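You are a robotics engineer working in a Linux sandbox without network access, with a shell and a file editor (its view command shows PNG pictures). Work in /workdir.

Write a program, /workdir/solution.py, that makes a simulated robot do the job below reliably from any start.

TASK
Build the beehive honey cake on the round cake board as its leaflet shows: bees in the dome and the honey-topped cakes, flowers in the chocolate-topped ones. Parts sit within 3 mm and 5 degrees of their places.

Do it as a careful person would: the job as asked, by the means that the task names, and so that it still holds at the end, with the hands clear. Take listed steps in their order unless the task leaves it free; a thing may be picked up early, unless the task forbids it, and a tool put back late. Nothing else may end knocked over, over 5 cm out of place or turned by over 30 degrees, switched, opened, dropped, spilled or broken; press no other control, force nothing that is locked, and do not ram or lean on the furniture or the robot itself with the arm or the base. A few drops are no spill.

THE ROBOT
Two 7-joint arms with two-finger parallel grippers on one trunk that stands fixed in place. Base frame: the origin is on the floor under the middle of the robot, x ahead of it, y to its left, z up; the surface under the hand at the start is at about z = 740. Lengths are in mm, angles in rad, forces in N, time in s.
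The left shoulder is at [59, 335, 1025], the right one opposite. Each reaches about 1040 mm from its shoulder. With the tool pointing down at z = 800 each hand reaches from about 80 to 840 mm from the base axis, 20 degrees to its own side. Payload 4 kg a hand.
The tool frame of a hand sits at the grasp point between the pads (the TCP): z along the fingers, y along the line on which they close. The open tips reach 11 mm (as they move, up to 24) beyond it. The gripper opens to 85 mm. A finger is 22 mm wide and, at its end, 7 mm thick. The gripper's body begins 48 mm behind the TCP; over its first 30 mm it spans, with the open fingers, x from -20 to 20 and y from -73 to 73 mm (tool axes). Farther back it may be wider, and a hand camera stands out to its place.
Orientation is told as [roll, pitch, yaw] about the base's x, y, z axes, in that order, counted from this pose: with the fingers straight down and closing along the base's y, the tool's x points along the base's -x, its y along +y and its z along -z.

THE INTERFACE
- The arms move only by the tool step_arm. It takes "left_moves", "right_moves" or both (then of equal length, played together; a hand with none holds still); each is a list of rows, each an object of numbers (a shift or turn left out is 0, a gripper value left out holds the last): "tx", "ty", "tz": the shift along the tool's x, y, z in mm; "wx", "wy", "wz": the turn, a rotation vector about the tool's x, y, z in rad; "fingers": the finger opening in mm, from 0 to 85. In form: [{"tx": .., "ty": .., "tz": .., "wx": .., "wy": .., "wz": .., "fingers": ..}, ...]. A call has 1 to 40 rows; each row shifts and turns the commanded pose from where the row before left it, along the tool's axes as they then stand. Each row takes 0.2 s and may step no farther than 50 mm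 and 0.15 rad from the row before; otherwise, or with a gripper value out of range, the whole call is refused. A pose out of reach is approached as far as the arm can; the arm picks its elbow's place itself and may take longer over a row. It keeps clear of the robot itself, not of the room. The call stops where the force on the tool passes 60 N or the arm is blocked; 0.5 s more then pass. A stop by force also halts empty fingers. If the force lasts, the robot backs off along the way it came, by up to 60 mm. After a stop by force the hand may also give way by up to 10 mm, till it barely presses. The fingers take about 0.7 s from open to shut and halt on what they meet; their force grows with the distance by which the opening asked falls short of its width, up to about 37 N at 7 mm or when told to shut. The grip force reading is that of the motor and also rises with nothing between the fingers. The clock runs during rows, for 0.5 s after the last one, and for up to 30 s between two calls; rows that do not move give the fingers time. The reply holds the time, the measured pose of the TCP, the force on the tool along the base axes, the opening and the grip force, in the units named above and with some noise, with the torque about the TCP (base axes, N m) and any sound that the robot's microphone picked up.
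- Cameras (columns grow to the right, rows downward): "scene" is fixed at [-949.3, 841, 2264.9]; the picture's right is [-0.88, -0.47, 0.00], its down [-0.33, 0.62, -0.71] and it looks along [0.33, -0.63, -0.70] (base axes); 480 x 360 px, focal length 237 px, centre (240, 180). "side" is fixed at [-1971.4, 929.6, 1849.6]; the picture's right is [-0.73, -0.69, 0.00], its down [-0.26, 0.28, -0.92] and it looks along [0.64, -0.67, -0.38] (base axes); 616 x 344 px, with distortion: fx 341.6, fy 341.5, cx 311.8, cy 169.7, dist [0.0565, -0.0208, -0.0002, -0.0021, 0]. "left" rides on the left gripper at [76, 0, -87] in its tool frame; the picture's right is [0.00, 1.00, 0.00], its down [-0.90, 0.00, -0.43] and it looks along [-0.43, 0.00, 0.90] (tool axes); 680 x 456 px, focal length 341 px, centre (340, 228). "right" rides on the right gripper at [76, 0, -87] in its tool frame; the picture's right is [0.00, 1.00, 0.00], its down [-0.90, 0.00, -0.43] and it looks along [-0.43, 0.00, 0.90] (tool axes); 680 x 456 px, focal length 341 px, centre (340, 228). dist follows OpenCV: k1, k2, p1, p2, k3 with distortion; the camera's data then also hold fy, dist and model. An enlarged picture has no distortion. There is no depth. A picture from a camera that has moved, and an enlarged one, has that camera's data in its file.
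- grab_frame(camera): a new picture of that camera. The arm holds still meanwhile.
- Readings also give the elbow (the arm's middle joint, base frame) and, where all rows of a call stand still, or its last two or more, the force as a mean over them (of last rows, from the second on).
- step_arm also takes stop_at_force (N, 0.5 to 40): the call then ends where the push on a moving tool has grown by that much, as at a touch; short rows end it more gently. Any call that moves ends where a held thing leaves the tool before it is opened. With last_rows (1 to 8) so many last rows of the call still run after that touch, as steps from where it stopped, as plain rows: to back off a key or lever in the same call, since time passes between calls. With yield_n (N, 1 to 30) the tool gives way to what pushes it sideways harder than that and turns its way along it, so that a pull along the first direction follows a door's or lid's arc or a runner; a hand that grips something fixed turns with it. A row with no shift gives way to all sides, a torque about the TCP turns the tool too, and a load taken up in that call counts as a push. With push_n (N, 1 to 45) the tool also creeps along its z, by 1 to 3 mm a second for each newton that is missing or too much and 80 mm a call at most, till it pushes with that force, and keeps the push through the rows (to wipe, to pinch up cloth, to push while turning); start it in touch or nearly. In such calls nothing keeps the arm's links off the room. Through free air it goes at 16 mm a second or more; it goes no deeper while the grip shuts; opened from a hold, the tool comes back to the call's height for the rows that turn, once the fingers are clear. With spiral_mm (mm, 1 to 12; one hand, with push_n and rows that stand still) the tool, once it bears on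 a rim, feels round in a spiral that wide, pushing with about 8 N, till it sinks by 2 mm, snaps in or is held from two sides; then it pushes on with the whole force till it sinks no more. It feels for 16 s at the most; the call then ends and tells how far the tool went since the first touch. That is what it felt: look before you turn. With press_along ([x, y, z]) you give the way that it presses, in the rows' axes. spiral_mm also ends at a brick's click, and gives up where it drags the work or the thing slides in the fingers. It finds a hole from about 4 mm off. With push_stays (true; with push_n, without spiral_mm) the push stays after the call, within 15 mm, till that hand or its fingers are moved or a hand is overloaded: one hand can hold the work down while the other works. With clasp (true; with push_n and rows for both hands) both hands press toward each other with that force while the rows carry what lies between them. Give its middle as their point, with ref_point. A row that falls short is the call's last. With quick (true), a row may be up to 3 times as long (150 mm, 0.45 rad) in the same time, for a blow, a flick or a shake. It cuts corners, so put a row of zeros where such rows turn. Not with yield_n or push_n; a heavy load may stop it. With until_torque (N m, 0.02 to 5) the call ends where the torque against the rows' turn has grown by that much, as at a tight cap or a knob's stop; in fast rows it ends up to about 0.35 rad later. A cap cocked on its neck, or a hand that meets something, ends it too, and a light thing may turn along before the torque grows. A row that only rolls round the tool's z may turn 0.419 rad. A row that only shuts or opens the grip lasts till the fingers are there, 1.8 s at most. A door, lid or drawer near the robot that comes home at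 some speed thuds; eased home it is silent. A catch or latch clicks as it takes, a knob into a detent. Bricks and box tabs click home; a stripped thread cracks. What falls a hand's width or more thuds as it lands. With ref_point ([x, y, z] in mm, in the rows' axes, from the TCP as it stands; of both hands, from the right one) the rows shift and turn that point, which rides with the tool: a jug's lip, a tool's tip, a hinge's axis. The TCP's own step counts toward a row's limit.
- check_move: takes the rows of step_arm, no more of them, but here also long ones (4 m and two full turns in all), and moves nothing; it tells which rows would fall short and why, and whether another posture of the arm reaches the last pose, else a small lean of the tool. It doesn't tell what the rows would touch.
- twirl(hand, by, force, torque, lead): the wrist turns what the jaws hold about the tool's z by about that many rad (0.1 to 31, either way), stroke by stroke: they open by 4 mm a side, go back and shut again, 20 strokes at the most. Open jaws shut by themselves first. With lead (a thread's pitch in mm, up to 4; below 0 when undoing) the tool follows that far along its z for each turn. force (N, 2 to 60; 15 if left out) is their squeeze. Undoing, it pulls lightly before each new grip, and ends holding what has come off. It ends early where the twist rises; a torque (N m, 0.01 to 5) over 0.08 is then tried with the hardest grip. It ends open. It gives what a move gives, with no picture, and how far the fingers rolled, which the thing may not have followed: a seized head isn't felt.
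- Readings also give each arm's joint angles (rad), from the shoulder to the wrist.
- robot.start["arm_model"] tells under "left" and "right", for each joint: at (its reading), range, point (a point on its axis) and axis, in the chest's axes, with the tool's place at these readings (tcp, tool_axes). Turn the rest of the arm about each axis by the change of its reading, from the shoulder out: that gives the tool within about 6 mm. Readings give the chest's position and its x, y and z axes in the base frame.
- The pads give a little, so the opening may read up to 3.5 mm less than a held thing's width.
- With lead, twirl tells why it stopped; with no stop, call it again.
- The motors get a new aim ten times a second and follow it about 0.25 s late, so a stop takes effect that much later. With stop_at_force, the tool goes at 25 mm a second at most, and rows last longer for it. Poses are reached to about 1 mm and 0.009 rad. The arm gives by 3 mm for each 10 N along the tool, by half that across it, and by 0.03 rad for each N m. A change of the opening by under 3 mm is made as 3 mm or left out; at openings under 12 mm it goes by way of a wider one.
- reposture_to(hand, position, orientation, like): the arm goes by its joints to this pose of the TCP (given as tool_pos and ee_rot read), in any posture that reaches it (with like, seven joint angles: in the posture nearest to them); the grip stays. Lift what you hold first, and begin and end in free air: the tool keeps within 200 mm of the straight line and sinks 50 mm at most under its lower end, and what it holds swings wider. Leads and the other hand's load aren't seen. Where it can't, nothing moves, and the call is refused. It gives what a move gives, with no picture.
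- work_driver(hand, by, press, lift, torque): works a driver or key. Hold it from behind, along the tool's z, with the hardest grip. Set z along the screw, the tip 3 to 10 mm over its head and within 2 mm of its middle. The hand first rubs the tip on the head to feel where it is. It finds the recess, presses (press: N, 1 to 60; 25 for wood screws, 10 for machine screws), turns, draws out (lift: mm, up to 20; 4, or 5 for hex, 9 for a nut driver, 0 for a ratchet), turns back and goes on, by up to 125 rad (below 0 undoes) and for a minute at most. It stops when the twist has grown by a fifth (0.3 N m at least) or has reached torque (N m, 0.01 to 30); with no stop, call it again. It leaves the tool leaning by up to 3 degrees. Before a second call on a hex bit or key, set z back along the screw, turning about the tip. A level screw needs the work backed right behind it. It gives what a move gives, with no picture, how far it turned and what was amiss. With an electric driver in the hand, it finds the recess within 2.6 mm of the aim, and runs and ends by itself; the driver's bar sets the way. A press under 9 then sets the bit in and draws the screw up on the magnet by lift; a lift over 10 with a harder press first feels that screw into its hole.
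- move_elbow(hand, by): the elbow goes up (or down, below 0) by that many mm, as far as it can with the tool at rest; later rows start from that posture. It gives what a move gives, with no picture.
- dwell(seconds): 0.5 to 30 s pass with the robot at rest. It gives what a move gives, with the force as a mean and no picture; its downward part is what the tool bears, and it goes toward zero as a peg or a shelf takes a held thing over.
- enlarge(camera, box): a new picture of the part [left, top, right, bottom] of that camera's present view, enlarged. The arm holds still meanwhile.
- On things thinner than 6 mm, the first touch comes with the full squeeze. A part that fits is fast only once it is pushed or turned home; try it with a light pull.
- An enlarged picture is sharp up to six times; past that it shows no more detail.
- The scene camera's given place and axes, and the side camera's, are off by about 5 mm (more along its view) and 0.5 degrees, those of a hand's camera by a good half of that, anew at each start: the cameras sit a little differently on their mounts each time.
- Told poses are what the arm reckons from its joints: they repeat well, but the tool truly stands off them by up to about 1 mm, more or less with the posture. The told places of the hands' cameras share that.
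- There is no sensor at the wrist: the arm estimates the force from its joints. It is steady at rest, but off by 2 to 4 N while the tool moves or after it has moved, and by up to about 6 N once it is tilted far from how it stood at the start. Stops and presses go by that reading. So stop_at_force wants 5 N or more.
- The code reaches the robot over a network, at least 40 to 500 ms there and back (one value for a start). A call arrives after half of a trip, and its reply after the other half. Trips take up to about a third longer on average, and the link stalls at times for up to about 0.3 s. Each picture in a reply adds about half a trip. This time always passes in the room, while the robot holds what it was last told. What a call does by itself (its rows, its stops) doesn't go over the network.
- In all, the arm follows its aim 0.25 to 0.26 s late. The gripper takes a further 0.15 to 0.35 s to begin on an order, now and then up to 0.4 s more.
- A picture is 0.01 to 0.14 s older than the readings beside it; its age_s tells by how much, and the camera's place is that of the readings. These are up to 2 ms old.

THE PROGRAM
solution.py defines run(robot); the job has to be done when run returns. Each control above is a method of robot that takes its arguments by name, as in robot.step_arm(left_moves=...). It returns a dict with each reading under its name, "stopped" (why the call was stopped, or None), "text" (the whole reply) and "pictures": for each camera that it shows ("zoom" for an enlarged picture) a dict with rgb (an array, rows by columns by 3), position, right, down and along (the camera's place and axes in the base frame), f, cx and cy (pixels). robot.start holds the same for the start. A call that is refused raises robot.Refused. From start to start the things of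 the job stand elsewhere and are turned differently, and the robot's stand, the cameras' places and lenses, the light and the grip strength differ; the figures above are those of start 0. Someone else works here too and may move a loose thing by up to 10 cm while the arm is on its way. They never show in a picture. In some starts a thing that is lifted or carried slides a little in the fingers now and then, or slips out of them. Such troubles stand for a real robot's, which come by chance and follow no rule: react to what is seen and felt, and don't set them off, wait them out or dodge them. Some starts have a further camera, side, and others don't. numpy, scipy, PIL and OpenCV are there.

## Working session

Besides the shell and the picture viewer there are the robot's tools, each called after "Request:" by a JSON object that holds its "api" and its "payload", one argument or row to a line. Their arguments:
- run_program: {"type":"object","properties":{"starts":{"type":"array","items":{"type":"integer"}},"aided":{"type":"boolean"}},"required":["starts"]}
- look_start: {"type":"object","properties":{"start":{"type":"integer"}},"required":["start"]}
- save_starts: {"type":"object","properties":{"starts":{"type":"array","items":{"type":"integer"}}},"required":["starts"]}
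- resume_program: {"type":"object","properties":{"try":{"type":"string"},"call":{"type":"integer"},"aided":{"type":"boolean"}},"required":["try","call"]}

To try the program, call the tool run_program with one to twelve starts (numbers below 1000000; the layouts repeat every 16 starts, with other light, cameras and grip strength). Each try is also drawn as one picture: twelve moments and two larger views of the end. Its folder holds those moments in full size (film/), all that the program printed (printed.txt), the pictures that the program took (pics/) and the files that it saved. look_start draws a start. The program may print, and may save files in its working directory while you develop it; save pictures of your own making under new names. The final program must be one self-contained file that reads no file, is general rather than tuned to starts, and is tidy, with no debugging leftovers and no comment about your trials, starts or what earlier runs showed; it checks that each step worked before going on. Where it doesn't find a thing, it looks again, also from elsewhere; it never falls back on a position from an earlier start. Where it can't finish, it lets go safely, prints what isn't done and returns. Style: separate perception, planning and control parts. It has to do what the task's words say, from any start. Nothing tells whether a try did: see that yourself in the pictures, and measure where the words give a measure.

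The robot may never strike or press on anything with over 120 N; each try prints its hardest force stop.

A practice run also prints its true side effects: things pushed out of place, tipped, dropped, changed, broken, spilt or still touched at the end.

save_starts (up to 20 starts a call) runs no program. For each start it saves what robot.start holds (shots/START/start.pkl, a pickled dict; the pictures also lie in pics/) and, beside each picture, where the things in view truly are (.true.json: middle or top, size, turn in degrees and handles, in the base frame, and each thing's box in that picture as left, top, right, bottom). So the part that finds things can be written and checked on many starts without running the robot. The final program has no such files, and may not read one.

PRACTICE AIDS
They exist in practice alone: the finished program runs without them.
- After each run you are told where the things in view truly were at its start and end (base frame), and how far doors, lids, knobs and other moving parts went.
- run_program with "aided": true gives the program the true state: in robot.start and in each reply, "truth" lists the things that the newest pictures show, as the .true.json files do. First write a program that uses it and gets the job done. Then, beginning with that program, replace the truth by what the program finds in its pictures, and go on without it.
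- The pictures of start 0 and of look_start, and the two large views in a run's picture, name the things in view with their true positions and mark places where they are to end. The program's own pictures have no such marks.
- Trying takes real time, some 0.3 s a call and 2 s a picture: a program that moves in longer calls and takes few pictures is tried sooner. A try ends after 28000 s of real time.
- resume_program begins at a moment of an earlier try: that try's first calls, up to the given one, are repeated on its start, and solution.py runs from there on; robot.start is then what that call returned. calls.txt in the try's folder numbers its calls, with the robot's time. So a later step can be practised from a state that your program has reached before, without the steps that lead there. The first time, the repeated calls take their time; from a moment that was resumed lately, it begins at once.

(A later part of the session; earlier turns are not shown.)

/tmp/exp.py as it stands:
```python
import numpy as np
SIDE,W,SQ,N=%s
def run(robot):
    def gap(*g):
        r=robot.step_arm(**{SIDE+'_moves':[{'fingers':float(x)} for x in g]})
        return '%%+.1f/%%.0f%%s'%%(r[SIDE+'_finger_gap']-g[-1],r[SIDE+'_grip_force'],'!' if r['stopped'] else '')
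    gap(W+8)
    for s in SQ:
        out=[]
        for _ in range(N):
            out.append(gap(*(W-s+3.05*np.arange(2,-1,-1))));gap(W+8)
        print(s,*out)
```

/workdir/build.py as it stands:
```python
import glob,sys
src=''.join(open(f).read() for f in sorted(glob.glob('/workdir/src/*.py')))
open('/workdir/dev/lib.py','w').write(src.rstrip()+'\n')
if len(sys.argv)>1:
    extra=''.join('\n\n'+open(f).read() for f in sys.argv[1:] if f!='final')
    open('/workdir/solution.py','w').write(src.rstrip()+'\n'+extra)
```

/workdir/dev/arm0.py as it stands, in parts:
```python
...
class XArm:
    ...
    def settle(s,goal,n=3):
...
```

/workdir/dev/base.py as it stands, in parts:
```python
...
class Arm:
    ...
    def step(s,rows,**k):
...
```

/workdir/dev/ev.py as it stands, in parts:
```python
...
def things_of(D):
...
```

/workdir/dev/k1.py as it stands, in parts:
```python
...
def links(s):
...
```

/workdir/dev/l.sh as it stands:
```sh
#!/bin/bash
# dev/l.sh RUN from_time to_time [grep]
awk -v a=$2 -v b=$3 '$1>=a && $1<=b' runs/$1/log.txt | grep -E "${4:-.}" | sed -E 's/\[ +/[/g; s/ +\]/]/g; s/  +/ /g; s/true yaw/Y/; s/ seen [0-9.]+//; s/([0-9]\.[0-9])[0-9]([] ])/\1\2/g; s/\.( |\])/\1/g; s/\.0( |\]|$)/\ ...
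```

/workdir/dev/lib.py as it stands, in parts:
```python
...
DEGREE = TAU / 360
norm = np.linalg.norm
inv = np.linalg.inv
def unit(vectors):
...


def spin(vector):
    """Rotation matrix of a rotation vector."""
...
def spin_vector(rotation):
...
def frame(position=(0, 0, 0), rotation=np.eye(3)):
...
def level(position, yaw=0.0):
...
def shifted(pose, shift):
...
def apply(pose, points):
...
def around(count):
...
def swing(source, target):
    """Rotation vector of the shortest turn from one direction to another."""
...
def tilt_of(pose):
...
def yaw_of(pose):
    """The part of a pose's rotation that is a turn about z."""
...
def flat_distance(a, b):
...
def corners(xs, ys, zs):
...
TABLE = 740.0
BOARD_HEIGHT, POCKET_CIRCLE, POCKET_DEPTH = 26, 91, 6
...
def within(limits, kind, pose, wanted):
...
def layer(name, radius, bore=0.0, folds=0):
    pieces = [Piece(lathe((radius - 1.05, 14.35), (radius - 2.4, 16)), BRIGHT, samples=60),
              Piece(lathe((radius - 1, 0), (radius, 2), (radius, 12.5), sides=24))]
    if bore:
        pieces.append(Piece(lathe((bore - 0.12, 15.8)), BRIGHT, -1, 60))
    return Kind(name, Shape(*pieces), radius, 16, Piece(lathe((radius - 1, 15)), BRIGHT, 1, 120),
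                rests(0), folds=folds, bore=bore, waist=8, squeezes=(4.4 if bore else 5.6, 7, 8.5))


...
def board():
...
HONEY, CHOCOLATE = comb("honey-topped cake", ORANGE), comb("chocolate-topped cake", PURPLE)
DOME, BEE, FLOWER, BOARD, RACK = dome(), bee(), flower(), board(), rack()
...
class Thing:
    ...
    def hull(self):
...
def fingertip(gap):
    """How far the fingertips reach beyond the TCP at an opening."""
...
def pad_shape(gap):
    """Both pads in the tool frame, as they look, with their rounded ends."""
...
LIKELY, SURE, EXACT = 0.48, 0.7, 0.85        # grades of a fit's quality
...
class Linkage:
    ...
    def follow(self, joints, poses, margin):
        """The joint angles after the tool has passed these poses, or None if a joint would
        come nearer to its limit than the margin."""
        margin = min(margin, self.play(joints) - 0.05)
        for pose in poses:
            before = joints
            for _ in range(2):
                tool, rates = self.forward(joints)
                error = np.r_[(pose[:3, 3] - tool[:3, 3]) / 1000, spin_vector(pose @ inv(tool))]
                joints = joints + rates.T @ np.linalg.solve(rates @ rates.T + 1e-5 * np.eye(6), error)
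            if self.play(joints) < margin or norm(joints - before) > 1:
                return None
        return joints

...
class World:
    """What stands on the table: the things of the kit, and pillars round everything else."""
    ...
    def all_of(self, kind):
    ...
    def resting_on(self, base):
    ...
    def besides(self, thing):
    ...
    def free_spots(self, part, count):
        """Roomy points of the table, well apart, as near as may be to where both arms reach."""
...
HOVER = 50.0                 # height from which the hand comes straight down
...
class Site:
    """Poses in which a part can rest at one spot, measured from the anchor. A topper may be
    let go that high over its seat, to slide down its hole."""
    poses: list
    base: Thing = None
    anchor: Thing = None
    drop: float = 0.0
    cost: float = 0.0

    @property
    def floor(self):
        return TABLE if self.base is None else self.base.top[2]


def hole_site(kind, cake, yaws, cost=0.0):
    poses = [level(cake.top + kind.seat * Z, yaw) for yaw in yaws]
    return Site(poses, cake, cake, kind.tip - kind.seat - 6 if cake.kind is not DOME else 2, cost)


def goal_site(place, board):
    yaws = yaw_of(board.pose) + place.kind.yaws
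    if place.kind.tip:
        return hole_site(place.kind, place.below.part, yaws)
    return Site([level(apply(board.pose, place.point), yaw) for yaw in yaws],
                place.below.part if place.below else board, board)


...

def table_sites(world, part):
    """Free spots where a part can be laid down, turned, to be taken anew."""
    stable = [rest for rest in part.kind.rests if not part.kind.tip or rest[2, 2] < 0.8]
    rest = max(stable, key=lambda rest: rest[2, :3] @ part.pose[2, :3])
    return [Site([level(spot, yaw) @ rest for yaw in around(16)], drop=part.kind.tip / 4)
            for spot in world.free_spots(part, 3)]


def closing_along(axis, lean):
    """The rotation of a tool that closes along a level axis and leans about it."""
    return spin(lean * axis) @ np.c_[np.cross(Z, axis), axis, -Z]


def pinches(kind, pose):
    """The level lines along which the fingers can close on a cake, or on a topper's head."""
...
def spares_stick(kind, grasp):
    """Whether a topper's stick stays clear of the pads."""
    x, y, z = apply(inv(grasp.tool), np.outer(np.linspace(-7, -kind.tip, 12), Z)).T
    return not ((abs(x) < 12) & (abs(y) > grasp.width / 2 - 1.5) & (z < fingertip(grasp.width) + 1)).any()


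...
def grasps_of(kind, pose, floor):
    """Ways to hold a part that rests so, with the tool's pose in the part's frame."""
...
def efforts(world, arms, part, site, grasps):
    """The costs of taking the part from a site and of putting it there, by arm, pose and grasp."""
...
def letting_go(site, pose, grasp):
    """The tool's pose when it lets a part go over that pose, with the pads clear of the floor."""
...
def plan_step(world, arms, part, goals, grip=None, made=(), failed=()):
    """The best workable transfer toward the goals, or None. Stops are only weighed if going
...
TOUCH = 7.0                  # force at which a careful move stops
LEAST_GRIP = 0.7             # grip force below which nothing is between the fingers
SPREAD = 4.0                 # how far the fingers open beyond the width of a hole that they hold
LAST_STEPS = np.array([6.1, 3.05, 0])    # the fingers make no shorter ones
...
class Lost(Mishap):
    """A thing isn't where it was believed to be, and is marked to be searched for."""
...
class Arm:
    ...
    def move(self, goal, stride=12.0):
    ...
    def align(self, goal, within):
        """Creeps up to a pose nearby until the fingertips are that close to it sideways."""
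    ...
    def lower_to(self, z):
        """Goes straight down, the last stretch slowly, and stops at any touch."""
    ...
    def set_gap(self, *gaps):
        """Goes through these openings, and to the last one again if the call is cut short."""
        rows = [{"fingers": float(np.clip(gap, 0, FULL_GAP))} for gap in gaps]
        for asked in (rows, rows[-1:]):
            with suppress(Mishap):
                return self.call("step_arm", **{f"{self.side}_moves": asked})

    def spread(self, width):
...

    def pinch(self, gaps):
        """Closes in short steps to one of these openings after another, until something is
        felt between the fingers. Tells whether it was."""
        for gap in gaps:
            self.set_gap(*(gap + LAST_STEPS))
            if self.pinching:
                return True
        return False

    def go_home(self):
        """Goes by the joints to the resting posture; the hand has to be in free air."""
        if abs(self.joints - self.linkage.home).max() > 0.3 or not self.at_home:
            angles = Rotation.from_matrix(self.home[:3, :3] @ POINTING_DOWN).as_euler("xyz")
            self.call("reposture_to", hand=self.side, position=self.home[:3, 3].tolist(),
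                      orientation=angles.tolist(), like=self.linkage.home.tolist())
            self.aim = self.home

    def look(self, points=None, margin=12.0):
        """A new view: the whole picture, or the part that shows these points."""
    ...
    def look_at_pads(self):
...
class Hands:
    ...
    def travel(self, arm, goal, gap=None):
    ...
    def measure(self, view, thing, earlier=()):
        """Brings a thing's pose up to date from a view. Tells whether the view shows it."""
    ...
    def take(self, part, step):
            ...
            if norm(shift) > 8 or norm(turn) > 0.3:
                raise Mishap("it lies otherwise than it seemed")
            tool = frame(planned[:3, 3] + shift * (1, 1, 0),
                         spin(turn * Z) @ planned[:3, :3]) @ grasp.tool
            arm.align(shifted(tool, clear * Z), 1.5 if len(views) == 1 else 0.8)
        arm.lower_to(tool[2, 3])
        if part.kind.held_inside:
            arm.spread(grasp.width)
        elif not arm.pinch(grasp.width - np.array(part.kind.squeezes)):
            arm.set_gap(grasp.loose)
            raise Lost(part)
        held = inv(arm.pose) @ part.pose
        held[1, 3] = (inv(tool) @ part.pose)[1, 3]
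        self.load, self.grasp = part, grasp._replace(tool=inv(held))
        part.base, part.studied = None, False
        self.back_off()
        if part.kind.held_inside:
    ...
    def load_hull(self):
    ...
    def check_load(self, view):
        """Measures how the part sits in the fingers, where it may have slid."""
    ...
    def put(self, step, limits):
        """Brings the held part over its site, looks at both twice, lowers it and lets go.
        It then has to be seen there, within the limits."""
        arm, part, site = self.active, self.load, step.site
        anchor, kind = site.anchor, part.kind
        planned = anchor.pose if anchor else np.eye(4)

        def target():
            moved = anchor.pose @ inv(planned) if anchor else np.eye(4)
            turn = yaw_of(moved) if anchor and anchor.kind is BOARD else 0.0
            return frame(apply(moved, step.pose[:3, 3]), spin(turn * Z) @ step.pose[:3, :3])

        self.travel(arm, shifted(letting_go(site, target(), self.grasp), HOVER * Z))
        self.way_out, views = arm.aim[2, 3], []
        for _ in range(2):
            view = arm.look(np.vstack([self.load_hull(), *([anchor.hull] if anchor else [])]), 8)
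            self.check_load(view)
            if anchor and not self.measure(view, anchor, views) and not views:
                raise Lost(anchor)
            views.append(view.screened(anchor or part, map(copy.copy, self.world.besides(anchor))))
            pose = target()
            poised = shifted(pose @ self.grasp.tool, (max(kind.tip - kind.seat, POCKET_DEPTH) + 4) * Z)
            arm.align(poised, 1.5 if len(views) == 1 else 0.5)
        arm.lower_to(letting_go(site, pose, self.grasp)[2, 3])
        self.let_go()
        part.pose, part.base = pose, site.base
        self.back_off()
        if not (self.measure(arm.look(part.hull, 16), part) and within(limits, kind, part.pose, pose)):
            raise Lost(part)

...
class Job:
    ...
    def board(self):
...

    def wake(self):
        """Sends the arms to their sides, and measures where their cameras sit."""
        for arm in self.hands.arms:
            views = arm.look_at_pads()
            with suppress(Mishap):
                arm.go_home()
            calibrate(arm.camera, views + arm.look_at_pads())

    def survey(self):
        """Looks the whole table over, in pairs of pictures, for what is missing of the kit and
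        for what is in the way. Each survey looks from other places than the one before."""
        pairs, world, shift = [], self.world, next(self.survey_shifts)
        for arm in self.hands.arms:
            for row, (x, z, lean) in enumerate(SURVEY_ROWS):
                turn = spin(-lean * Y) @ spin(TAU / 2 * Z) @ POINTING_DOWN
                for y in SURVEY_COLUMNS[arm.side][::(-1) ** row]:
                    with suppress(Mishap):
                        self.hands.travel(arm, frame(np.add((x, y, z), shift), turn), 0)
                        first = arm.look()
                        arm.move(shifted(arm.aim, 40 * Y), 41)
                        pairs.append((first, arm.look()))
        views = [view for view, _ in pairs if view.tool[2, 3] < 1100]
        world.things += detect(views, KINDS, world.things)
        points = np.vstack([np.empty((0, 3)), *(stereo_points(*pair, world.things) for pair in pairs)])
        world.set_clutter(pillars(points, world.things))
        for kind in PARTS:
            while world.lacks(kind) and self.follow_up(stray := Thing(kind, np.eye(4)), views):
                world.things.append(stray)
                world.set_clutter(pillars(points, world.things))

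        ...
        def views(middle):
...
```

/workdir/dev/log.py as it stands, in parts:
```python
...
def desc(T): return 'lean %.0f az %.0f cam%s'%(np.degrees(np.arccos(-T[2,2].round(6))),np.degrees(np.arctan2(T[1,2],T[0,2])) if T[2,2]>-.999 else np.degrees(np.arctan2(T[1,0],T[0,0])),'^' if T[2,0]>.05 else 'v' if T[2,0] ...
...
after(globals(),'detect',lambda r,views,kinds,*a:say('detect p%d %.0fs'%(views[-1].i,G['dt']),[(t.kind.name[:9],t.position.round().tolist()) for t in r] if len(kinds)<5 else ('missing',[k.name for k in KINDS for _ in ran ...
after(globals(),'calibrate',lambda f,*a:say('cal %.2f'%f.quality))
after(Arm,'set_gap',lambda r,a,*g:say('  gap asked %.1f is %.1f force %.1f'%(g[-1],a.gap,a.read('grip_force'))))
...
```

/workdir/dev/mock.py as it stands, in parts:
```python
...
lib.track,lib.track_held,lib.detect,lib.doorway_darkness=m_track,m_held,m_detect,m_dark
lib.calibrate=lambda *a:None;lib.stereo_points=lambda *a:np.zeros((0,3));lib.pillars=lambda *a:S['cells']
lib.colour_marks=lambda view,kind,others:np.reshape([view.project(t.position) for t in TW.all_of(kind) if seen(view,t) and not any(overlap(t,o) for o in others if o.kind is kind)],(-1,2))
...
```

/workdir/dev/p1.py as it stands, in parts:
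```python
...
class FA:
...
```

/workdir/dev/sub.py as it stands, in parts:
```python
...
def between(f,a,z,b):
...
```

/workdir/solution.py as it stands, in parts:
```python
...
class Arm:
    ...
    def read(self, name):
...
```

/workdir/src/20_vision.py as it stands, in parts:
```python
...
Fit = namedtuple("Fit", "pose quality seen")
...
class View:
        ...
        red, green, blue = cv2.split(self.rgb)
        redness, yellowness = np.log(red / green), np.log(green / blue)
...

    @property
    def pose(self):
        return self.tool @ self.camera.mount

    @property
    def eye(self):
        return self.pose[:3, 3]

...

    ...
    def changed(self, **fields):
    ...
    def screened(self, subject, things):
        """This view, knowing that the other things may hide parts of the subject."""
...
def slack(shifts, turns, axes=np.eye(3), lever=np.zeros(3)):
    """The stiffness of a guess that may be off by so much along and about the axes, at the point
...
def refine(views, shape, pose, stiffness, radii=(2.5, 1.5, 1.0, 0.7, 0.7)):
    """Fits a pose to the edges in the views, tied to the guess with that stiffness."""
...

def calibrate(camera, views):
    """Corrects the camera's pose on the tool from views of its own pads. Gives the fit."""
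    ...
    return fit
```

View /workdir/view/a.png

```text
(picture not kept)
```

```bash
cd /workdir; export OMP_NUM_THREADS=1; python3 - <<'E'
from dev.sub import *
between('20','    pads = pad_shape(views[0].gap)','    camera.mount = inv','''    pads, steps = pad_shape(views[0].gap), np.linspace(-6, 6, 5)
    rough = sorted((refine(views, pads, frame(shift), slack((5,) * 3, (0.003,) * 3), (2, 1.2))
                    for shift in corners(steps, steps, steps)), key=lambda fit: -fit.quality)
    fit = max((refine(views, pads, guess.pose, slack((5,) * 3, (0.03,) * 3), (1.2, 0.8, 0.5, 0.4))
               for guess in rough[:6]), key=lambda fit: fit.quality)
''')
E
python3 build.py; cat > dev/t4.py <<'E'
from dev.ev import *
for run in sys.argv[1:]:
    R=Run(run);old={h:c.mount for h,c in R.cam.items()}
    for h,c in R.cam.items(): c.mount=R.told[h]
    out=run
    for a in(2,6):
        V=[R[i] for i in range(a,a+4)];h=V[0].side;t=time.time();f=calibrate(R.cam[h],V);d=inv(old[h])@R.cam[h].mount
        out+=' | q%.2f %s %.1fd  vs old %.1fmm %.2fd %.0fs'%(f.quality,f.pose[:3,3].round(1),norm(spin_vector(f.pose))/DEGREE,norm(d[:3,3]),norm(spin_vector(d))/DEGREE,time.time()-t)
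    print(out)
E
ls runs | grep -E '^0(22|27)' | xargs -P2 -n6 python3 -m dev.t4
```

```text
022_start22 | q0.78 [-1.5  1.2 -1.8] 0.8d  vs old 0.2mm 0.06d 2s | q0.78 [-1.8 -0.7  2.4] 0.3d  vs old 0.0mm 0.01d 2s
022_start28 | q0.82 [-0.6 -1.8  0.7] 0.1d  vs old 0.2mm 0.08d 2s | q0.85 [ 2.3 -0.3 -2.5] 0.5d  vs old 0.0mm 0.00d 2s
022_start45 | q0.77 [ 1.  -0.2  6.4] 0.4d  vs old 0.0mm 0.00d 2s | q0.80 [0.4 3.2 1.7] 0.4d  vs old 0.0mm 0.00d 2s
022_start62 | q0.85 [ 5.4  0.7 -3.6] 0.1d  vs old 0.0mm 0.01d 2s | q0.80 [ 2.8 -2.   2.4] 0.4d  vs old 0.0mm 0.02d 2s
027_start32 | q0.86 [ 1.1 -0.  -2. ] 0.2d  vs old 0.0mm 0.00d 2s | q0.78 [-0.4  1.5  1.6] 0.3d  vs old 0.0mm 0.01d 2s
027_start33 | q0.76 [1.3 3.8 5.1] 0.3d  vs old 0.0mm 0.00d 2s | q0.76 [-2.8  1.4  2.7] 0.4d  vs old 0.0mm 0.00d 2s
027_start34 | q0.90 [-1.4 -1.5 -2.9] 0.1d  vs old 0.0mm 0.00d 2s | q0.89 [ 2.4 -0.4 -4.1] 0.1d  vs old 0.0mm 0.00d 2s
027_start35 | q0.92 [-0.4  0.1 -7.1] 0.3d  vs old 7.6mm 1.04d 2s | q0.84 [ 0.5 -1.  -2.4] 0.2d  vs old 0.0mm 0.00d 2s
027_start36 | q0.79 [ 1.7 -4.6  3.2] 0.3d  vs old 0.0mm 0.01d 2s | q0.80 [ 2.4 -0.5 -0.3] 0.5d  vs old 0.0mm 0.00d 2s
027_start37 | q0.87 [ 4.2 -1.7  0.8] 0.4d  vs old 0.0mm 0.01d 2s | q0.84 [ 1.9 -0.6 -0.2] 0.2d  vs old 0.0mm 0.00d 2s
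027_start40 | q0.85 [ 2.7  0.4 -2.7] 0.3d  vs old 0.0mm 0.00d 2s | q0.75 [-5.7 -1.8  5.9] 0.3d  vs old 0.0mm 0.02d 2s
027_start41 | q0.85 [ 2.2 -2.6 -1.6] 0.5d  vs old 0.0mm 0.01d 2s | q0.78 [-0.  -0.4  2.1] 0.5d  vs old 0.3mm 0.08d 2s
```

```bash
cd /workdir; export OMP_NUM_THREADS=1; cat dev/p2.py; ls runs/027_start36/ck4*; python3 -m dev.ev 027_start36 3 155 156 157
```

```text
# why has a part no grasp? python3 -m dev.p2 RUN x y
from dev.ev import *
from dev.p1 import FA,links,desc
S=pickle.load(open(min(glob.glob(f'runs/{sys.argv[1]}/ck*.pkl'),key=lambda f:int(f.split('ck')[-1][:-4])),'rb'));W=World();W.things=things_of(S['things']);W.clutter=cKDTree(S['cells'])
p=np.array(list(map(float,sys.argv[2:4])));part=min(W.things,key=lambda t:flat_distance(t.position,p));d,L=links(0);arms=[FA(h,L[h]) for h in L]
print(part.kind.name,part.pose.round(2));print([(t.kind.name,t.position.round()) for t in W.things if flat_distance(t.position,p)<t.kind.radius+90]);c=S['cells']
G=list(grasps_of(part.kind,part.pose,part.floor));rows=[]
for g in G:
    T=part.pose@g.tool
    for a in arms:
        s=(a.linkage.strain(T)+a.linkage.strain(shifted(T,50*Z)))/2
        if s<np.inf: rows.append((min(W.room(placed(T,pad_balls(g.width+8)),[part]),W.room(placed(T,body_balls(g.width+8)),[part])-2),a.side,s,g.width,desc(T),headroom(placed(T,body_balls(g.width+8)))))
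for r in sorted(rows,reverse=True)[:8]: print('room %.1f %s strain %.1f w %.0f %s head %.0f'%r)
R=Run(sys.argv[1]);vs=[R[i] for i in range(10,42,2)];vs=sorted([v for v in vs if v.shows(part.position[None])[0]],key=lambda v:norm(v.eye-part.position))[:2];ims=[]
for v in vs:
    im=draw(v,[]);
    for q in v.project(c): cv2.circle(im,tuple(q.astype(int).tolist()),1,(0,0,255),-1)
    q=v.project(part.position);h=100;ims.append(cv2.warpAffine(im,np.array([[300/h,0,300-q[0]*300/h],[0,300/h,230-q[1]*300/h]]),(600,460)))
cv2.imwrite('view/a.png',np.hstack(ims))
runs/027_start36/ck408.pkl
runs/027_start36/ck428.pkl
runs/027_start36/ck446.pkl
runs/027_start36/ck453.pkl
runs/027_start36/ck455.pkl
```

View /workdir/view/a.png

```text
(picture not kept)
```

```bash
cd /workdir; export OMP_NUM_THREADS=1; cat > dev/p4.py <<'E'
# python3 -m dev.p4 RUN CK x y : planner internals for a part
from dev.ev import *
from dev.p1 import FA,links,desc
S=pickle.load(open(f'runs/{sys.argv[1]}/ck{sys.argv[2]}.pkl','rb'));W=World();W.things=things_of(S['things']);W.clutter=cKDTree(S['cells'])
p=np.array(list(map(float,sys.argv[3:5])));part=min(W.things,key=lambda t:flat_distance(t.position,p));d,L=links(0);arms=[FA(h,L[h]) for h in L]
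if __name__=='__main__':
    print(part.kind.name,part.pose.round(2),part.hull[:,2].min())
    for P in pinches(part.kind,part.pose): print('pinch',P.centre-part.position,P.axis,'w %.1f spread %.1f cost %.1f'%P[2:])
    G=list(grasps_of(part.kind,part.pose,part.floor));o=efforts(W,arms,part,Site([part.pose],part.base),G)[0][:,0];print(len(G),np.isfinite(o).any(0).sum())
    for s in table_sites(W,part):
        t,pu=efforts(W,arms,part,s,G);print(s.poses[0][:3,3],np.isfinite(pu+o[:,None]).sum())
E
python3 -m dev.p4 027_start36 453 555 -311; sed -n 1,14p dev/p1.py | cut -c1-250
```

```text
sugar bee [[   0.02   -1.     -0.02  554.71]
 [  -0.69   -0.03    0.72 -311.16]
 [  -0.72   -0.     -0.7   748.91]
 [   0.      0.      0.      1.  ]] 739.5378350986604
pinch [-0.03  1.31 -0.28] [-1.   -0.03  0.  ] w 13.6 spread 0.4 cost 0.5
pinch [ 0.02  3.52 -2.48] [-0.94 -0.33  0.  ] w 16.7 spread 5.3 cost 3.0
pinch [ 0.62  2.57 -3.05] [-0.79 -0.61  0.  ] w 19.6 spread 4.1 cost 2.3
pinch [ 1.18  1.96 -3.25] [-0.57 -0.82  0.  ] w 21.7 spread 2.0 cost 1.4
pinch [ 2.04  1.57 -2.91] [-0.28 -0.96  0.  ] w 22.4 spread 1.1 cost 1.1
pinch [ 0.4   1.46 -3.08] [ 0.03 -1.    0.  ] w 21.5 spread 1.3 cost 0.9
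pinch [-2.11  1.45 -2.93] [ 0.33 -0.94  0.  ] w 22.4 spread 1.0 cost 1.0
pinch [-1.19  2.   -3.06] [ 0.61 -0.79  0.  ] w 21.8 spread 2.1 cost 1.4
pinch [-0.74  2.53 -3.06] [ 0.82 -0.57  0.  ] w 19.7 spread 4.0 cost 2.3
pinch [-0.26  3.4  -2.68] [ 0.96 -0.28  0.  ] w 16.8 spread 5.4 cost 3.0
74 70
[ 560. -100.  747.] 0
[380. -80. 747.] 0
[380. 100. 747.] 0
# offline dry run of the planner on recorded worlds
from dev.s4 import *
from dev.k1 import links
class FA:
    def __init__(s,side,l): s.side=side;s.linkage=l;s.home()
    def home(s): s.joints=s.linkage.home;s.aim=s.linkage.forward(s.joints)[0];s.at_home=True
def desc(T): return 'lean %2.0f az %4.0f cam%s'%(np.degrees(np.arccos(-T[2,2].round(6))),np.degrees(np.arctan2(T[1,2],T[0,2])) if T[2,2]>-.999 else np.degrees(np.arctan2(T[1,0],T[0,0])),'^' if T[2,0]>.05 else 'v' if T[2,0]<-.05 else '-')
def dry(run,verbose=0):
    W=world_of(run);d,L=links(0);arms=[FA(h,L[h]) for h in L];board=W.all_of(BOARD)[0];P=leaflet();n=0;T0=time.time();out=[]
    for pl in P:
        free=[t for t in W.all_of(pl.kind) if not any(p.part is t for p in P)]
        if not free: continue
        part=pl.part=free[0];txt=[];c0=None;p0=part.position.round()[:2]
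        for k in range(5):
```

```bash
cd /workdir; for r in 36 40; do n=$(grep -n 'PLAN narrow' runs/027_start$r/log.txt | head -1 | cut -d: -f1); t=$(sed -n ${n}p runs/027_start$r/log.txt | awk '{print $1}'); dev/l.sh 027_start$r $t $((t+48)) 'narrow|held|gap|MISHAP' | cut -c1-150 | sed -n 1,14p | grep -v 'narrow la \['; done; dev/l.sh 027_start37 615 665 | cut -c1-150 | head -14;  dev/l.sh 027_start37 240 265 | cut -c1-150;  dev/l.sh 027_start37 815 850 | cut -c1-150
```

```text
 224 c149 PLAN narrow layer [770 -155 740] 0s right cost 1 w74 lean 26 az 75 cam^ > goal lean 26 az 75 cam^
 238 c155 lowered off [-0.1 0.4 -0.2] F [-0.3 1.1 -0.2] gap 82.5 grip 0
 239 c156 gap asked 69.6 is 70.7 force 1
 241 c157 MISHAP stopped in row 7 (right hand): the held thing left the tool
 241 c158 p71 held None NONE ERR [-0.4 0.7 49.4] Y -92 tilt 0 foot 740
 243 c159 gap asked 82 is 82.5 force 0.1
 243 c159 MISHAP the narrow layer isn't where it was
 245 c161 detect p72 0s [('narrow la', [772.0, -155.0, 740])]
 251 c165 PLAN narrow layer [772 -155 740] 0s right cost 1.2 w74 lean 48 az 75 cam^ > goal lean 48 az -30 cam^
 228 c159 PLAN narrow layer [790 9 740] 0s left cost 0.8 w74 lean 26 az -15 cam^ > goal lean 26 az -61 cam^
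 235 c164 lowered off [-0.3 0 0.4] F [-1.7 -0.2 0.7] gap 82.3 grip 0.1
 237 c165 gap asked 69.6 is 64.1 force 14.9
 238 c166 MISHAP stopped in row 2 (left hand): the held thing left the tool
 240 c168 p73 held q 1 d [0.6 -0.1 3.3] turn [0.5 0.3 0.2] ERR [0.7 0.1 0.3] Y -91 tilt 1 foot 785
 240 c168 PLAN narrow layer [791 8 786] 0s left cost 0.6 w74 HELD > goal lean 26 az -63 cam^
 243 c170 p74 held q 0.9 d [-0.1 -0 0.1] turn [0.1 0.1 0.1] ERR [-0.1 -0.4 0.6] Y -138 tilt 0 foot 874
 245 c172 p75 held q 1 d [-0.1 0 0] turn [-0 -0.1 -0] ERR [0.1 -0.5 -0.5] Y -138 tilt 0 foot 834
 247 c173 lowered off [0.3 0 -0.4] F [1.1 1.2 1.4] gap 70.8 grip 1.4
 248 c174 gap asked 82 is 82.3 force 0.1
 250 c176 CHECK narrow layer 0.3/0 True
 616 c365 p131 sugar bee [639.7 156.1 884] yaw -88.2 tilt 0.3 q 0.9 d [-0.4 0.1 0] ERR [-0.3 -0.8 0.4] Y -88 tilt 0 foot 860
 616 c365 CHECK sugar bee 0.5/0.7 True
 616 c365 FILL 13 sugar bee True
 616 c365 PLAN sugar bee [771 -235 747] 6s right cost 12 w17.5 lean 15 az 42 cam^ > table lean 22 az 100 cam^
 631 c368 p132 sugar bee [770.8 -235.3 747] yaw -167.9 tilt 91 q 0.9 d [0.1 0.1 0] ERR [90.6 23.1 0.1] Y -53 tilt 90 foot 738
 633 c370 p133 sugar bee [770.8 -235.2 747] yaw -167.2 tilt 89.5 q 0.9 d [-0 0.1 0] ERR [90.6 23.2 -0.1] Y -53 tilt 90 foot 738
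 635 c371 lowered off [0.1 -0.3 0.4] F [-2.1 -0.2 3.6] gap 25.5 grip 0
 636 c372 gap asked 17.4 is 18.8 force 14.6
 638 c373 MISHAP stopped in row 3 (right hand): the held thing left the tool
 640 c375 p134 held None NONE ERR [90 22.8 49.5] Y -53 tilt 90 foot 738
 641 c376 gap asked 25.5 is 25.5 force 0.1
 641 c376 MISHAP the sugar bee isn't where it was
 652 c382 p136 sugar bee [769 -235.9 748] yaw -177.3 tilt 12.3 q 0.6 d [-1.2 0.9 0] ERR [89.3 28.5 -5.5] Y -53 tilt 90 foot 738
 652 c382 p137 sugar bee NONE ERR [89.2 28.2 -5.6] Y -53 tilt 90 foot 738
 241 c160 p70 narrow la [964 -121 740] yaw 0 tilt 0 q 1 d [0.1 -0.1 0] ERR [0.1 -0 0] Y -156 tilt 0 foot 740
 244 c161 lowered off [-0.2 -0.6 -0.2] F [-1.7 0.8 1.1] gap 82.4 grip 0
 246 c162 MISHAP stopped in row 3 (right hand): the held thing left the tool
 247 c163 gap asked 69.6 is 69.9 force 2.2
 256 c166 p71 held q 0.8 d [2.1 0.3 0.9] turn [-0.6 -0.3 -1] ERR [-0.3 -0.3 0.8] Y -110 tilt 0 foot 875
 256 c166 p71 board NONE ERR [-1 -1.2 0] Y -89 tilt 0 foot 740
 256 c166 MISHAP the board isn't where it was
 256 c167 p72 held q 0.9 d [-0.3 -0 0.5] turn [-0.1 0.4 -0.1] ERR [-0.3 -0.1 0.3] Y -110 tilt 0 foot 875
 256 c167 MISHAP the arm has no free way
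 263 c169 MISHAP stopped in row 13 (right hand): the force on the tool changed by as much as was asked
 264 c170 gap asked 82 is 82.9 force 0.1
 815 c455 gap asked 22.6 is 22.9 force 0.7
 817 c456 gap asked 22.3 is 22.9 force 3.2
 826 c459 p158 held q 0.8 d [-0.5 -0.3 -0] turn [0.4 -0.4 0.3] ERR [0.1 -0.1 0.7] Y 91 tilt 0 foot 836
 826 c459 p158 honey-top [561.3 200.7 760] yaw -29 tilt 0 q 0.9 d [0.5 0.1 0] ERR [0.3 -0.3 0] Y 91 tilt 0 foot 760
 828 c461 p159 held q 0.9 d [-0 -0 0] turn [0.2 -0.1 -0.1] ERR [0.1 0 0.5] Y 91 tilt 0 foot 796
 828 c461 p159 honey-top [560.7 200.6 760] yaw -25.2 tilt 0 q 0.6 d [-0.6 -0.1 0] ERR [-0.3 -0.4 0] Y 91 tilt 0 foot 760
 832 c464 lowered off [0.1 -0 0.3] F [-0.6 0.6 2.9] gap 22.9 grip 3.4
 833 c465 gap asked 30.7 is 30.7 force 0
 835 c467 p160 sugar bee [561.5 200.8 798] yaw 91.3 tilt 0.2 q 0.9 d [0.8 0.2 0] ERR [0.5 -0.2 0.4] Y 92 tilt 1 foot 774
 835 c467 CHECK sugar bee 157.4/179.9 False
 835 c467 PLAN sugar bee [561 201 798] 0s left cost 0.9 w13.6 lean 0 az 91 cam- > goal lean 0 az -89 cam-
 835 c467 MISHAP the arm has no free way
```

```bash
cd /workdir; export OMP_NUM_THREADS=1; python3 -m dev.ev 027_start37 3 71 133 134;  dev/l.sh 027_start37 835 870 'PLAN|MISHAP' | cut -c1-150
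```

```text
 835 c467 PLAN sugar bee [561 201 798] 0s left cost 0.9 w13.6 lean 0 az 91 cam- > goal lean 0 az -89 cam-
 835 c467 MISHAP the arm has no free way
```

View /workdir/view/a.png

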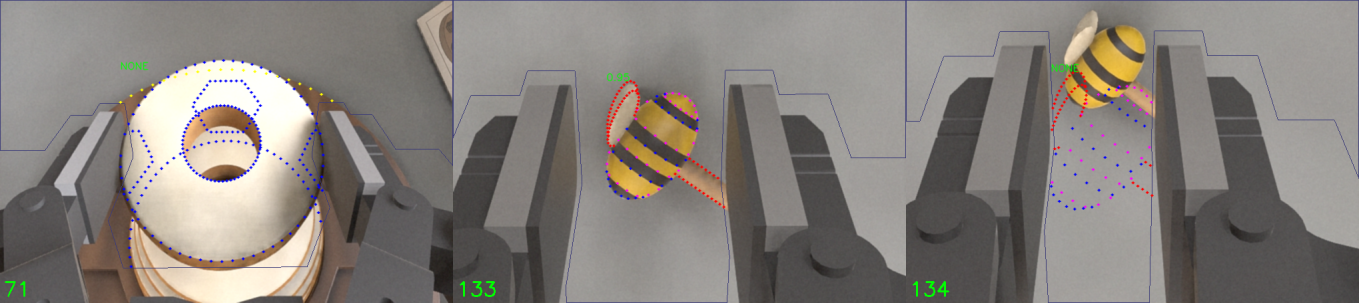

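```bash
cd /workdir; python3 - <<'E'
open('/workdir/solution.py','w').write(open('/tmp/exp.py').read()%"'right',74,(4.4,5.2,6,6.8,7.6,8.5,4.4,2),5")
E
```

```text
(no output)
```

Request:
{"api": "resume_program", "payload": {
  "try": "027_start36",
  "call": 155
}}

```text
start 36: the program ran to its end; ended at 357 s after 81 calls; force stops 0; side effects: none; picture: runs/028_start36/film.png
truly, at the start (base frame, mm): round cake board middle [605.0, 100.0, 753.0], turned -90.0 degrees; doorway cake layer middle [532.0, 479.0, 748.0], turned 60.0 degrees; widest plain cake layer middle [688.0, 300.0, 748.0], turned -93.0 degrees; wide cake layer middle [711.0, 455.0, 748.0], turned -84.0 degrees; medium cake layer middle [549.0, 309.0, 748.0], turned -109.0 degrees; narrow cake layer middle [768.0, -155.0, 748.0], turned -90.0 degrees; solid cake layer middle [871.0, -233.0, 748.0], turned -63.0 degrees; glazed cake dome middle [597.0, -383.0, 751.0], turned 80.0 degrees; honey-topped comb cake middle [663.0, -231.0, 756.0], turned -170.0 degrees; chocolate-topped comb cake middle [584.0, -88.0, 756.0], turned 159.0 degrees; honey-topped comb cake middle [758.0, -387.0, 756.0], turned -54.0 degrees; chocolate-topped comb cake middle [555.0, -202.0, 756.0], turned 112.0 degrees; honey-topped comb cake middle [671.0, -344.0, 756.0], turned -140.0 degrees; chocolate-topped comb cake middle [577.0, -278.0, 756.0], turned -178.0 degrees; sugar bee middle [384.0, -216.0, 747.0], turned 81.0 degrees; sugar flower middle [386.0, 8.0, 756.0], turned -102.0 degrees
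truly, at the end (base frame, mm): round cake board middle [605.0, 100.0, 753.0], turned -90.0 degrees; doorway cake layer middle [605.0, 100.0, 768.0], turned -92.0 degrees; widest plain cake layer middle [606.0, 100.0, 784.0], turned -123.0 degrees; wide cake layer middle [605.0, 100.0, 800.0], turned -129.0 degrees; medium cake layer middle [605.0, 100.0, 816.0], turned -139.0 degrees; narrow cake layer middle [771.0, -144.0, 748.0], turned -94.0 degrees; solid cake layer middle [871.0, -233.0, 748.0], turned -63.0 degrees; glazed cake dome middle [597.0, -383.0, 751.0], turned 80.0 degrees; honey-topped comb cake middle [663.0, -231.0, 756.0], turned -170.0 degrees; chocolate-topped comb cake middle [584.0, -88.0, 756.0], turned 159.0 degrees; honey-topped comb cake middle [758.0, -387.0, 756.0], turned -54.0 degrees; chocolate-topped comb cake middle [555.0, -202.0, 756.0], turned 112.0 degrees; honey-topped comb cake middle [671.0, -344.0, 756.0], turned -140.0 degrees; chocolate-topped comb cake middle [577.0, -278.0, 756.0], turned -178.0 degrees; sugar flower middle [427.0, 166.0, 756.0], turned -155.0 degrees; sugar flower middle [445.0, 31.0, 756.0], turned -110.0 degrees
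4.4 +1.1/2 +1.1/2 +1.1/2 +1.1/1 +0.7/2
5.2 +0.7/2 +1.1/2 +0.7/2 +0.7/2 +1.1/2
6 +0.8/3 +0.8/2 +0.4/2 +1.2/2 +1.2/1
6.8 +0.8/2 +1.2/2 +0.8/2 +1.2/2 +1.2/2
7.6 +0.9/2 +0.9/2 +0.9/2 +0.9/3 +0.9/3
8.5 +1.4/2 +1.4/3 +1.8/2 +1.4/2 +1.4/3
4.4 +1.5/2 +1.1/1 +1.1/1 +1.1/1 +0.7/1
2 +0.6/0 +0.6/0 +0.6/1 +0.6/0 +1.0/0
```

```bash
cd /workdir; export OMP_NUM_THREADS=1; python3 - <<'E'
from dev.sub import *
between('20','def calibrate',None,'''def fit_pads(views):
    """Where views of a hand's own pads show them, in the tool frame: the error of its camera's
    pose on the tool."""
    views = [view.changed(tool=np.eye(4), clear=np.ones_like(view.clear)) for view in views]
    pads, steps = pad_shape(views[0].gap), np.arange(-9, 10, 3)
    rough = sorted((refine(views, pads, frame(shift), slack((5,) * 3, (0.003,) * 3), (2, 1.2))
                    for shift in corners(steps, steps, steps)), key=lambda fit: -fit.quality)
    return max((refine(views, pads, guess.pose, slack((5,) * 3, (0.03,) * 3), (1.2, 0.8, 0.5, 0.4))
                for guess in rough[:6]), key=lambda fit: fit.quality)


''')
between('50','    def wake','    def survey','''    def wake(self):
        """Sends the arms to their sides, and measures where their cameras sit. The pads are
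        seen against one background after another, until they fit well."""
        for arm in self.hands.arms:
            views = arm.look_at_pads()
            for ahead in (0, 80, 160):
                with suppress(Mishap):
                    arm.go_home()
                    if ahead:
                        arm.move(shifted(arm.home, ahead * X), 30)
                views = views[-2:] + arm.look_at_pads()
                fit = fit_pads(views)
                if fit.quality > SURE - 0.05:
                    break
            arm.camera.mount = inv(fit.pose) @ arm.camera.mount
            with suppress(Mishap):
                arm.go_home()

''')
between('34','def table_sites','def closing_along','''def table_sites(world, part):
    """Free spots where a part can be laid down, turned, to be taken anew. One that lies on its
    back is righted as far as the hand can, and left to settle."""
    kind, tilt = part.kind, tilt_of(part.pose)
    stable = [rest for rest in kind.rests if not kind.tip or rest[2, 2] < 0.8]
    rest = max(stable, key=lambda rest: rest[2, :3] @ part.pose[2, :3])
    if tilt > 110 * DEGREE:
        turn = spin(min(tilt - 1.2, 1.45) * unit(swing(part.pose[:3, 2], Z))) @ part.pose[:3, :3]
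        rest = frame(-(kind.shape.cloud @ turn[2]).min() * Z, turn)
    return [Site([level(spot, yaw) @ rest for yaw in around(16)], drop=kind.tip / 4)
            for spot in world.free_spots(part, 3)]


''')
sub('34','''    return not ((abs(x) < 12) & (abs(y) > grasp.width / 2 - 1.5) & (z < fingertip(grasp.width) + 1)).any()''',
'''    return ((abs(x) > 14) | (abs(y) < grasp.width / 2 - 2.5) | (z > fingertip(grasp.width) + 2)).all()''')
sub('34','''    """Poses in which a part can rest at one spot, measured from the anchor. A topper may be
    let go that high over its seat, to slide down its hole."""''','''    """Poses in which a part can rest at one spot, measured from the first of the anchors that
    is in view. A topper may be let go that high over its seat, to slide down its hole."""''')
sub('34','    anchor: Thing = None\n','    anchors: tuple = ()\n')
sub('34','Site(poses, cake, cake, ','Site(poses, cake, (cake,), ')
sub('34','''    return Site([level(apply(board.pose, place.point), yaw) for yaw in yaws],
                place.below.part if place.below else board, board)''','''    anchors = (board, place.below.part) if place.below else (board,)
    return Site([level(apply(board.pose, place.point), yaw) for yaw in yaws], anchors[-1], anchors)''')
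between('44','        arm, part, site = self.active, self.load, step.site','        arm.lower_to(letting_go','''        arm, part, site, pose = self.active, self.load, step.site, step.pose
        self.travel(arm, shifted(letting_go(site, pose, self.grasp), HOVER * Z))
        self.way_out, views, anchors = arm.aim[2, 3], [], site.anchors
        planned = {anchor: anchor.pose for anchor in anchors}
        for play in (1.5, 0.5):
            view = arm.look(np.vstack([self.load_hull(), *(anchor.hull for anchor in anchors)]), 8)
            self.check_load(view)
            anchor = next((anchor for anchor in anchors if self.measure(view, anchor, views)), None)
            if anchor:
                views.append(view.screened(anchor, map(copy.copy, self.world.besides(anchor))))
                anchors, moved = [anchor], anchor.pose @ inv(planned[anchor])
                turn = spin(yaw_of(moved) * (anchor.kind is BOARD) * Z)
                pose = frame(apply(moved, step.pose[:3, 3]), turn @ step.pose[:3, :3])
            elif anchors and not views:
                raise Lost(anchors[0])
            clear = max(part.kind.tip - part.kind.seat, POCKET_DEPTH) + 4
            arm.align(shifted(pose @ self.grasp.tool, clear * Z), play)
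''')
sub('44','within(limits, kind, part.pose, pose)','within(limits, part.kind, part.pose, pose)')
sub('44','''        with suppress(Mishap):
            arm.lower_to(down)
''','''        for _ in range(2):
            with suppress(Mishap):
                arm.lower_to(down)
                break
''')
between('40','    def pinch(','    def go_home','''    def pinch(self, gaps, force):
        """Closes in short steps to one of these openings after another, until the grip has
        that force. Tells whether something is held."""
        for gap in gaps:
            self.set_gap(*(gap + LAST_STEPS))
            if self.read("grip_force") > force:
                break
        return self.pinching

''')
sub('40','LEAST_GRIP = 0.7 ','LEAST_GRIP = 0.5 ')
sub('44','np.array(part.kind.squeezes))','np.array(part.kind.squeezes), part.kind.grip)')
sub('10','squeezes=(4.4 if bore else 5.6, 7, 8.5)','squeezes=(5.7, 7.2, 8.5)')
sub('10','''    @property
    def held_inside''','''    @property
    def grip(self):
        """The least force that holds it safely."""
        return 0.7 if self.tip else 1.1

    @property
    def held_inside''')
s=open('dev/log.py').read().replace("'calibrate'","'fit_pads'");open('dev/log.py','w').write(s)
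s=open('dev/mock.py').read().replace("lib.calibrate=lambda *a:None","lib.fit_pads=lambda *a:Fit(np.eye(4),1,1)");open('dev/mock.py','w').write(s)
E
python3 build.py dev/rec.py dev/log.py; python3 -m dev.p4 027_start36 453 555 -311 | tail -4
cat > dev/p5.py <<'E'
# can the planner deal with toppers in any lie?
from dev.p4 import *
rng=np.random.default_rng(1);board=W.all_of(BOARD)[0]
def go(part,cake):
    st=plan_step(W,arms,part,[hole_site(part.kind,cake,yaw_of(board.pose)+part.kind.yaws)])
    print(part.kind.name,'up',part.pose[2,:3].round(1),st and '%.1f w%.0f %s > %s %s %s'%(st.cost,st.grasp.width,desc(part.pose@st.grasp.tool),'hole' if st.site.base else 'table',desc(st.pose@st.grasp.tool),st.pose[2,:3].round(1)))
free=[c for c in W.all_of(HONEY)+W.all_of(CHOCOLATE) if not W.resting_on(c)];go(part,free[0])
for kind,ups in((BEE,[(0,0,-1),(.5,0,-.86),(0,.8,-.6),(.3,.9,-.3),(1,0,0),(.8,0,.6),(-.9,0,-.3),(0,.96,.28)]),(FLOWER,[(0,0,-1),(.3,0,-1),(1,.3,0),(1,0,-.3)])):
    part.kind=kind
    for up in ups:
        Rm=spin(rng.uniform(0,7)*Z)@spin(swing(unit(np.array(up)+1e-3),Z));part.pose=frame((555,-311,TABLE-(kind.shape.cloud@Rm[2]).min()),Rm);go(part,free[0 if kind is BEE else -1])
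E
python3 -m dev.p5 027_start36 453 555 -311
```

```text
62 58
[ 560.   -100.    750.89] 211
[380.   -80.   750.89] 212
[380.   100.   750.89] 203
sugar bee up [-0.7 -0.  -0.7] 8.3 w14 lean 42 az  -89 cam^ > table lean 23 az   69 camv [-0.9 -0.   0.4]
sugar bee up [ 0.  0. -1.] None
sugar bee up [ 0.5  0.  -0.9] None
sugar bee up [ 0.   0.8 -0.6] 15.6 w22 lean 42 az  130 cam^ > table lean 21 az  -42 camv [0.  0.9 0.4]
sugar bee up [ 0.3  0.9 -0.3] 12.4 w22 lean 55 az   92 cam^ > hole lean 52 az   -3 camv [0. 0. 1.]
sugar bee up [1. 0. 0.] None
sugar bee up [0.8 0.  0.6] 6.5 w21 lean  0 az -136 cam- > hole lean 53 az   90 camv [0. 0. 1.]
sugar bee up [-0.9  0.  -0.3] None
sugar bee up [0.  1.  0.3] 2.9 w23 lean 62 az -106 cam^ > hole lean 12 az -180 camv [0. 0. 1.]
sugar flower up [ 0.  0. -1.] 9.6 w22 lean 62 az -104 cam^ > table lean 23 az   84 camv [ 0.7  0.7 -0.1]
sugar flower up [ 0.3  0.  -1. ] None
sugar flower up [1.  0.3 0. ] 9.0 w22 lean 35 az  -41 camv > hole lean 55 az  -37 cam^ [0. 0. 1.]
sugar flower up [ 1.   0.  -0.3] None
```

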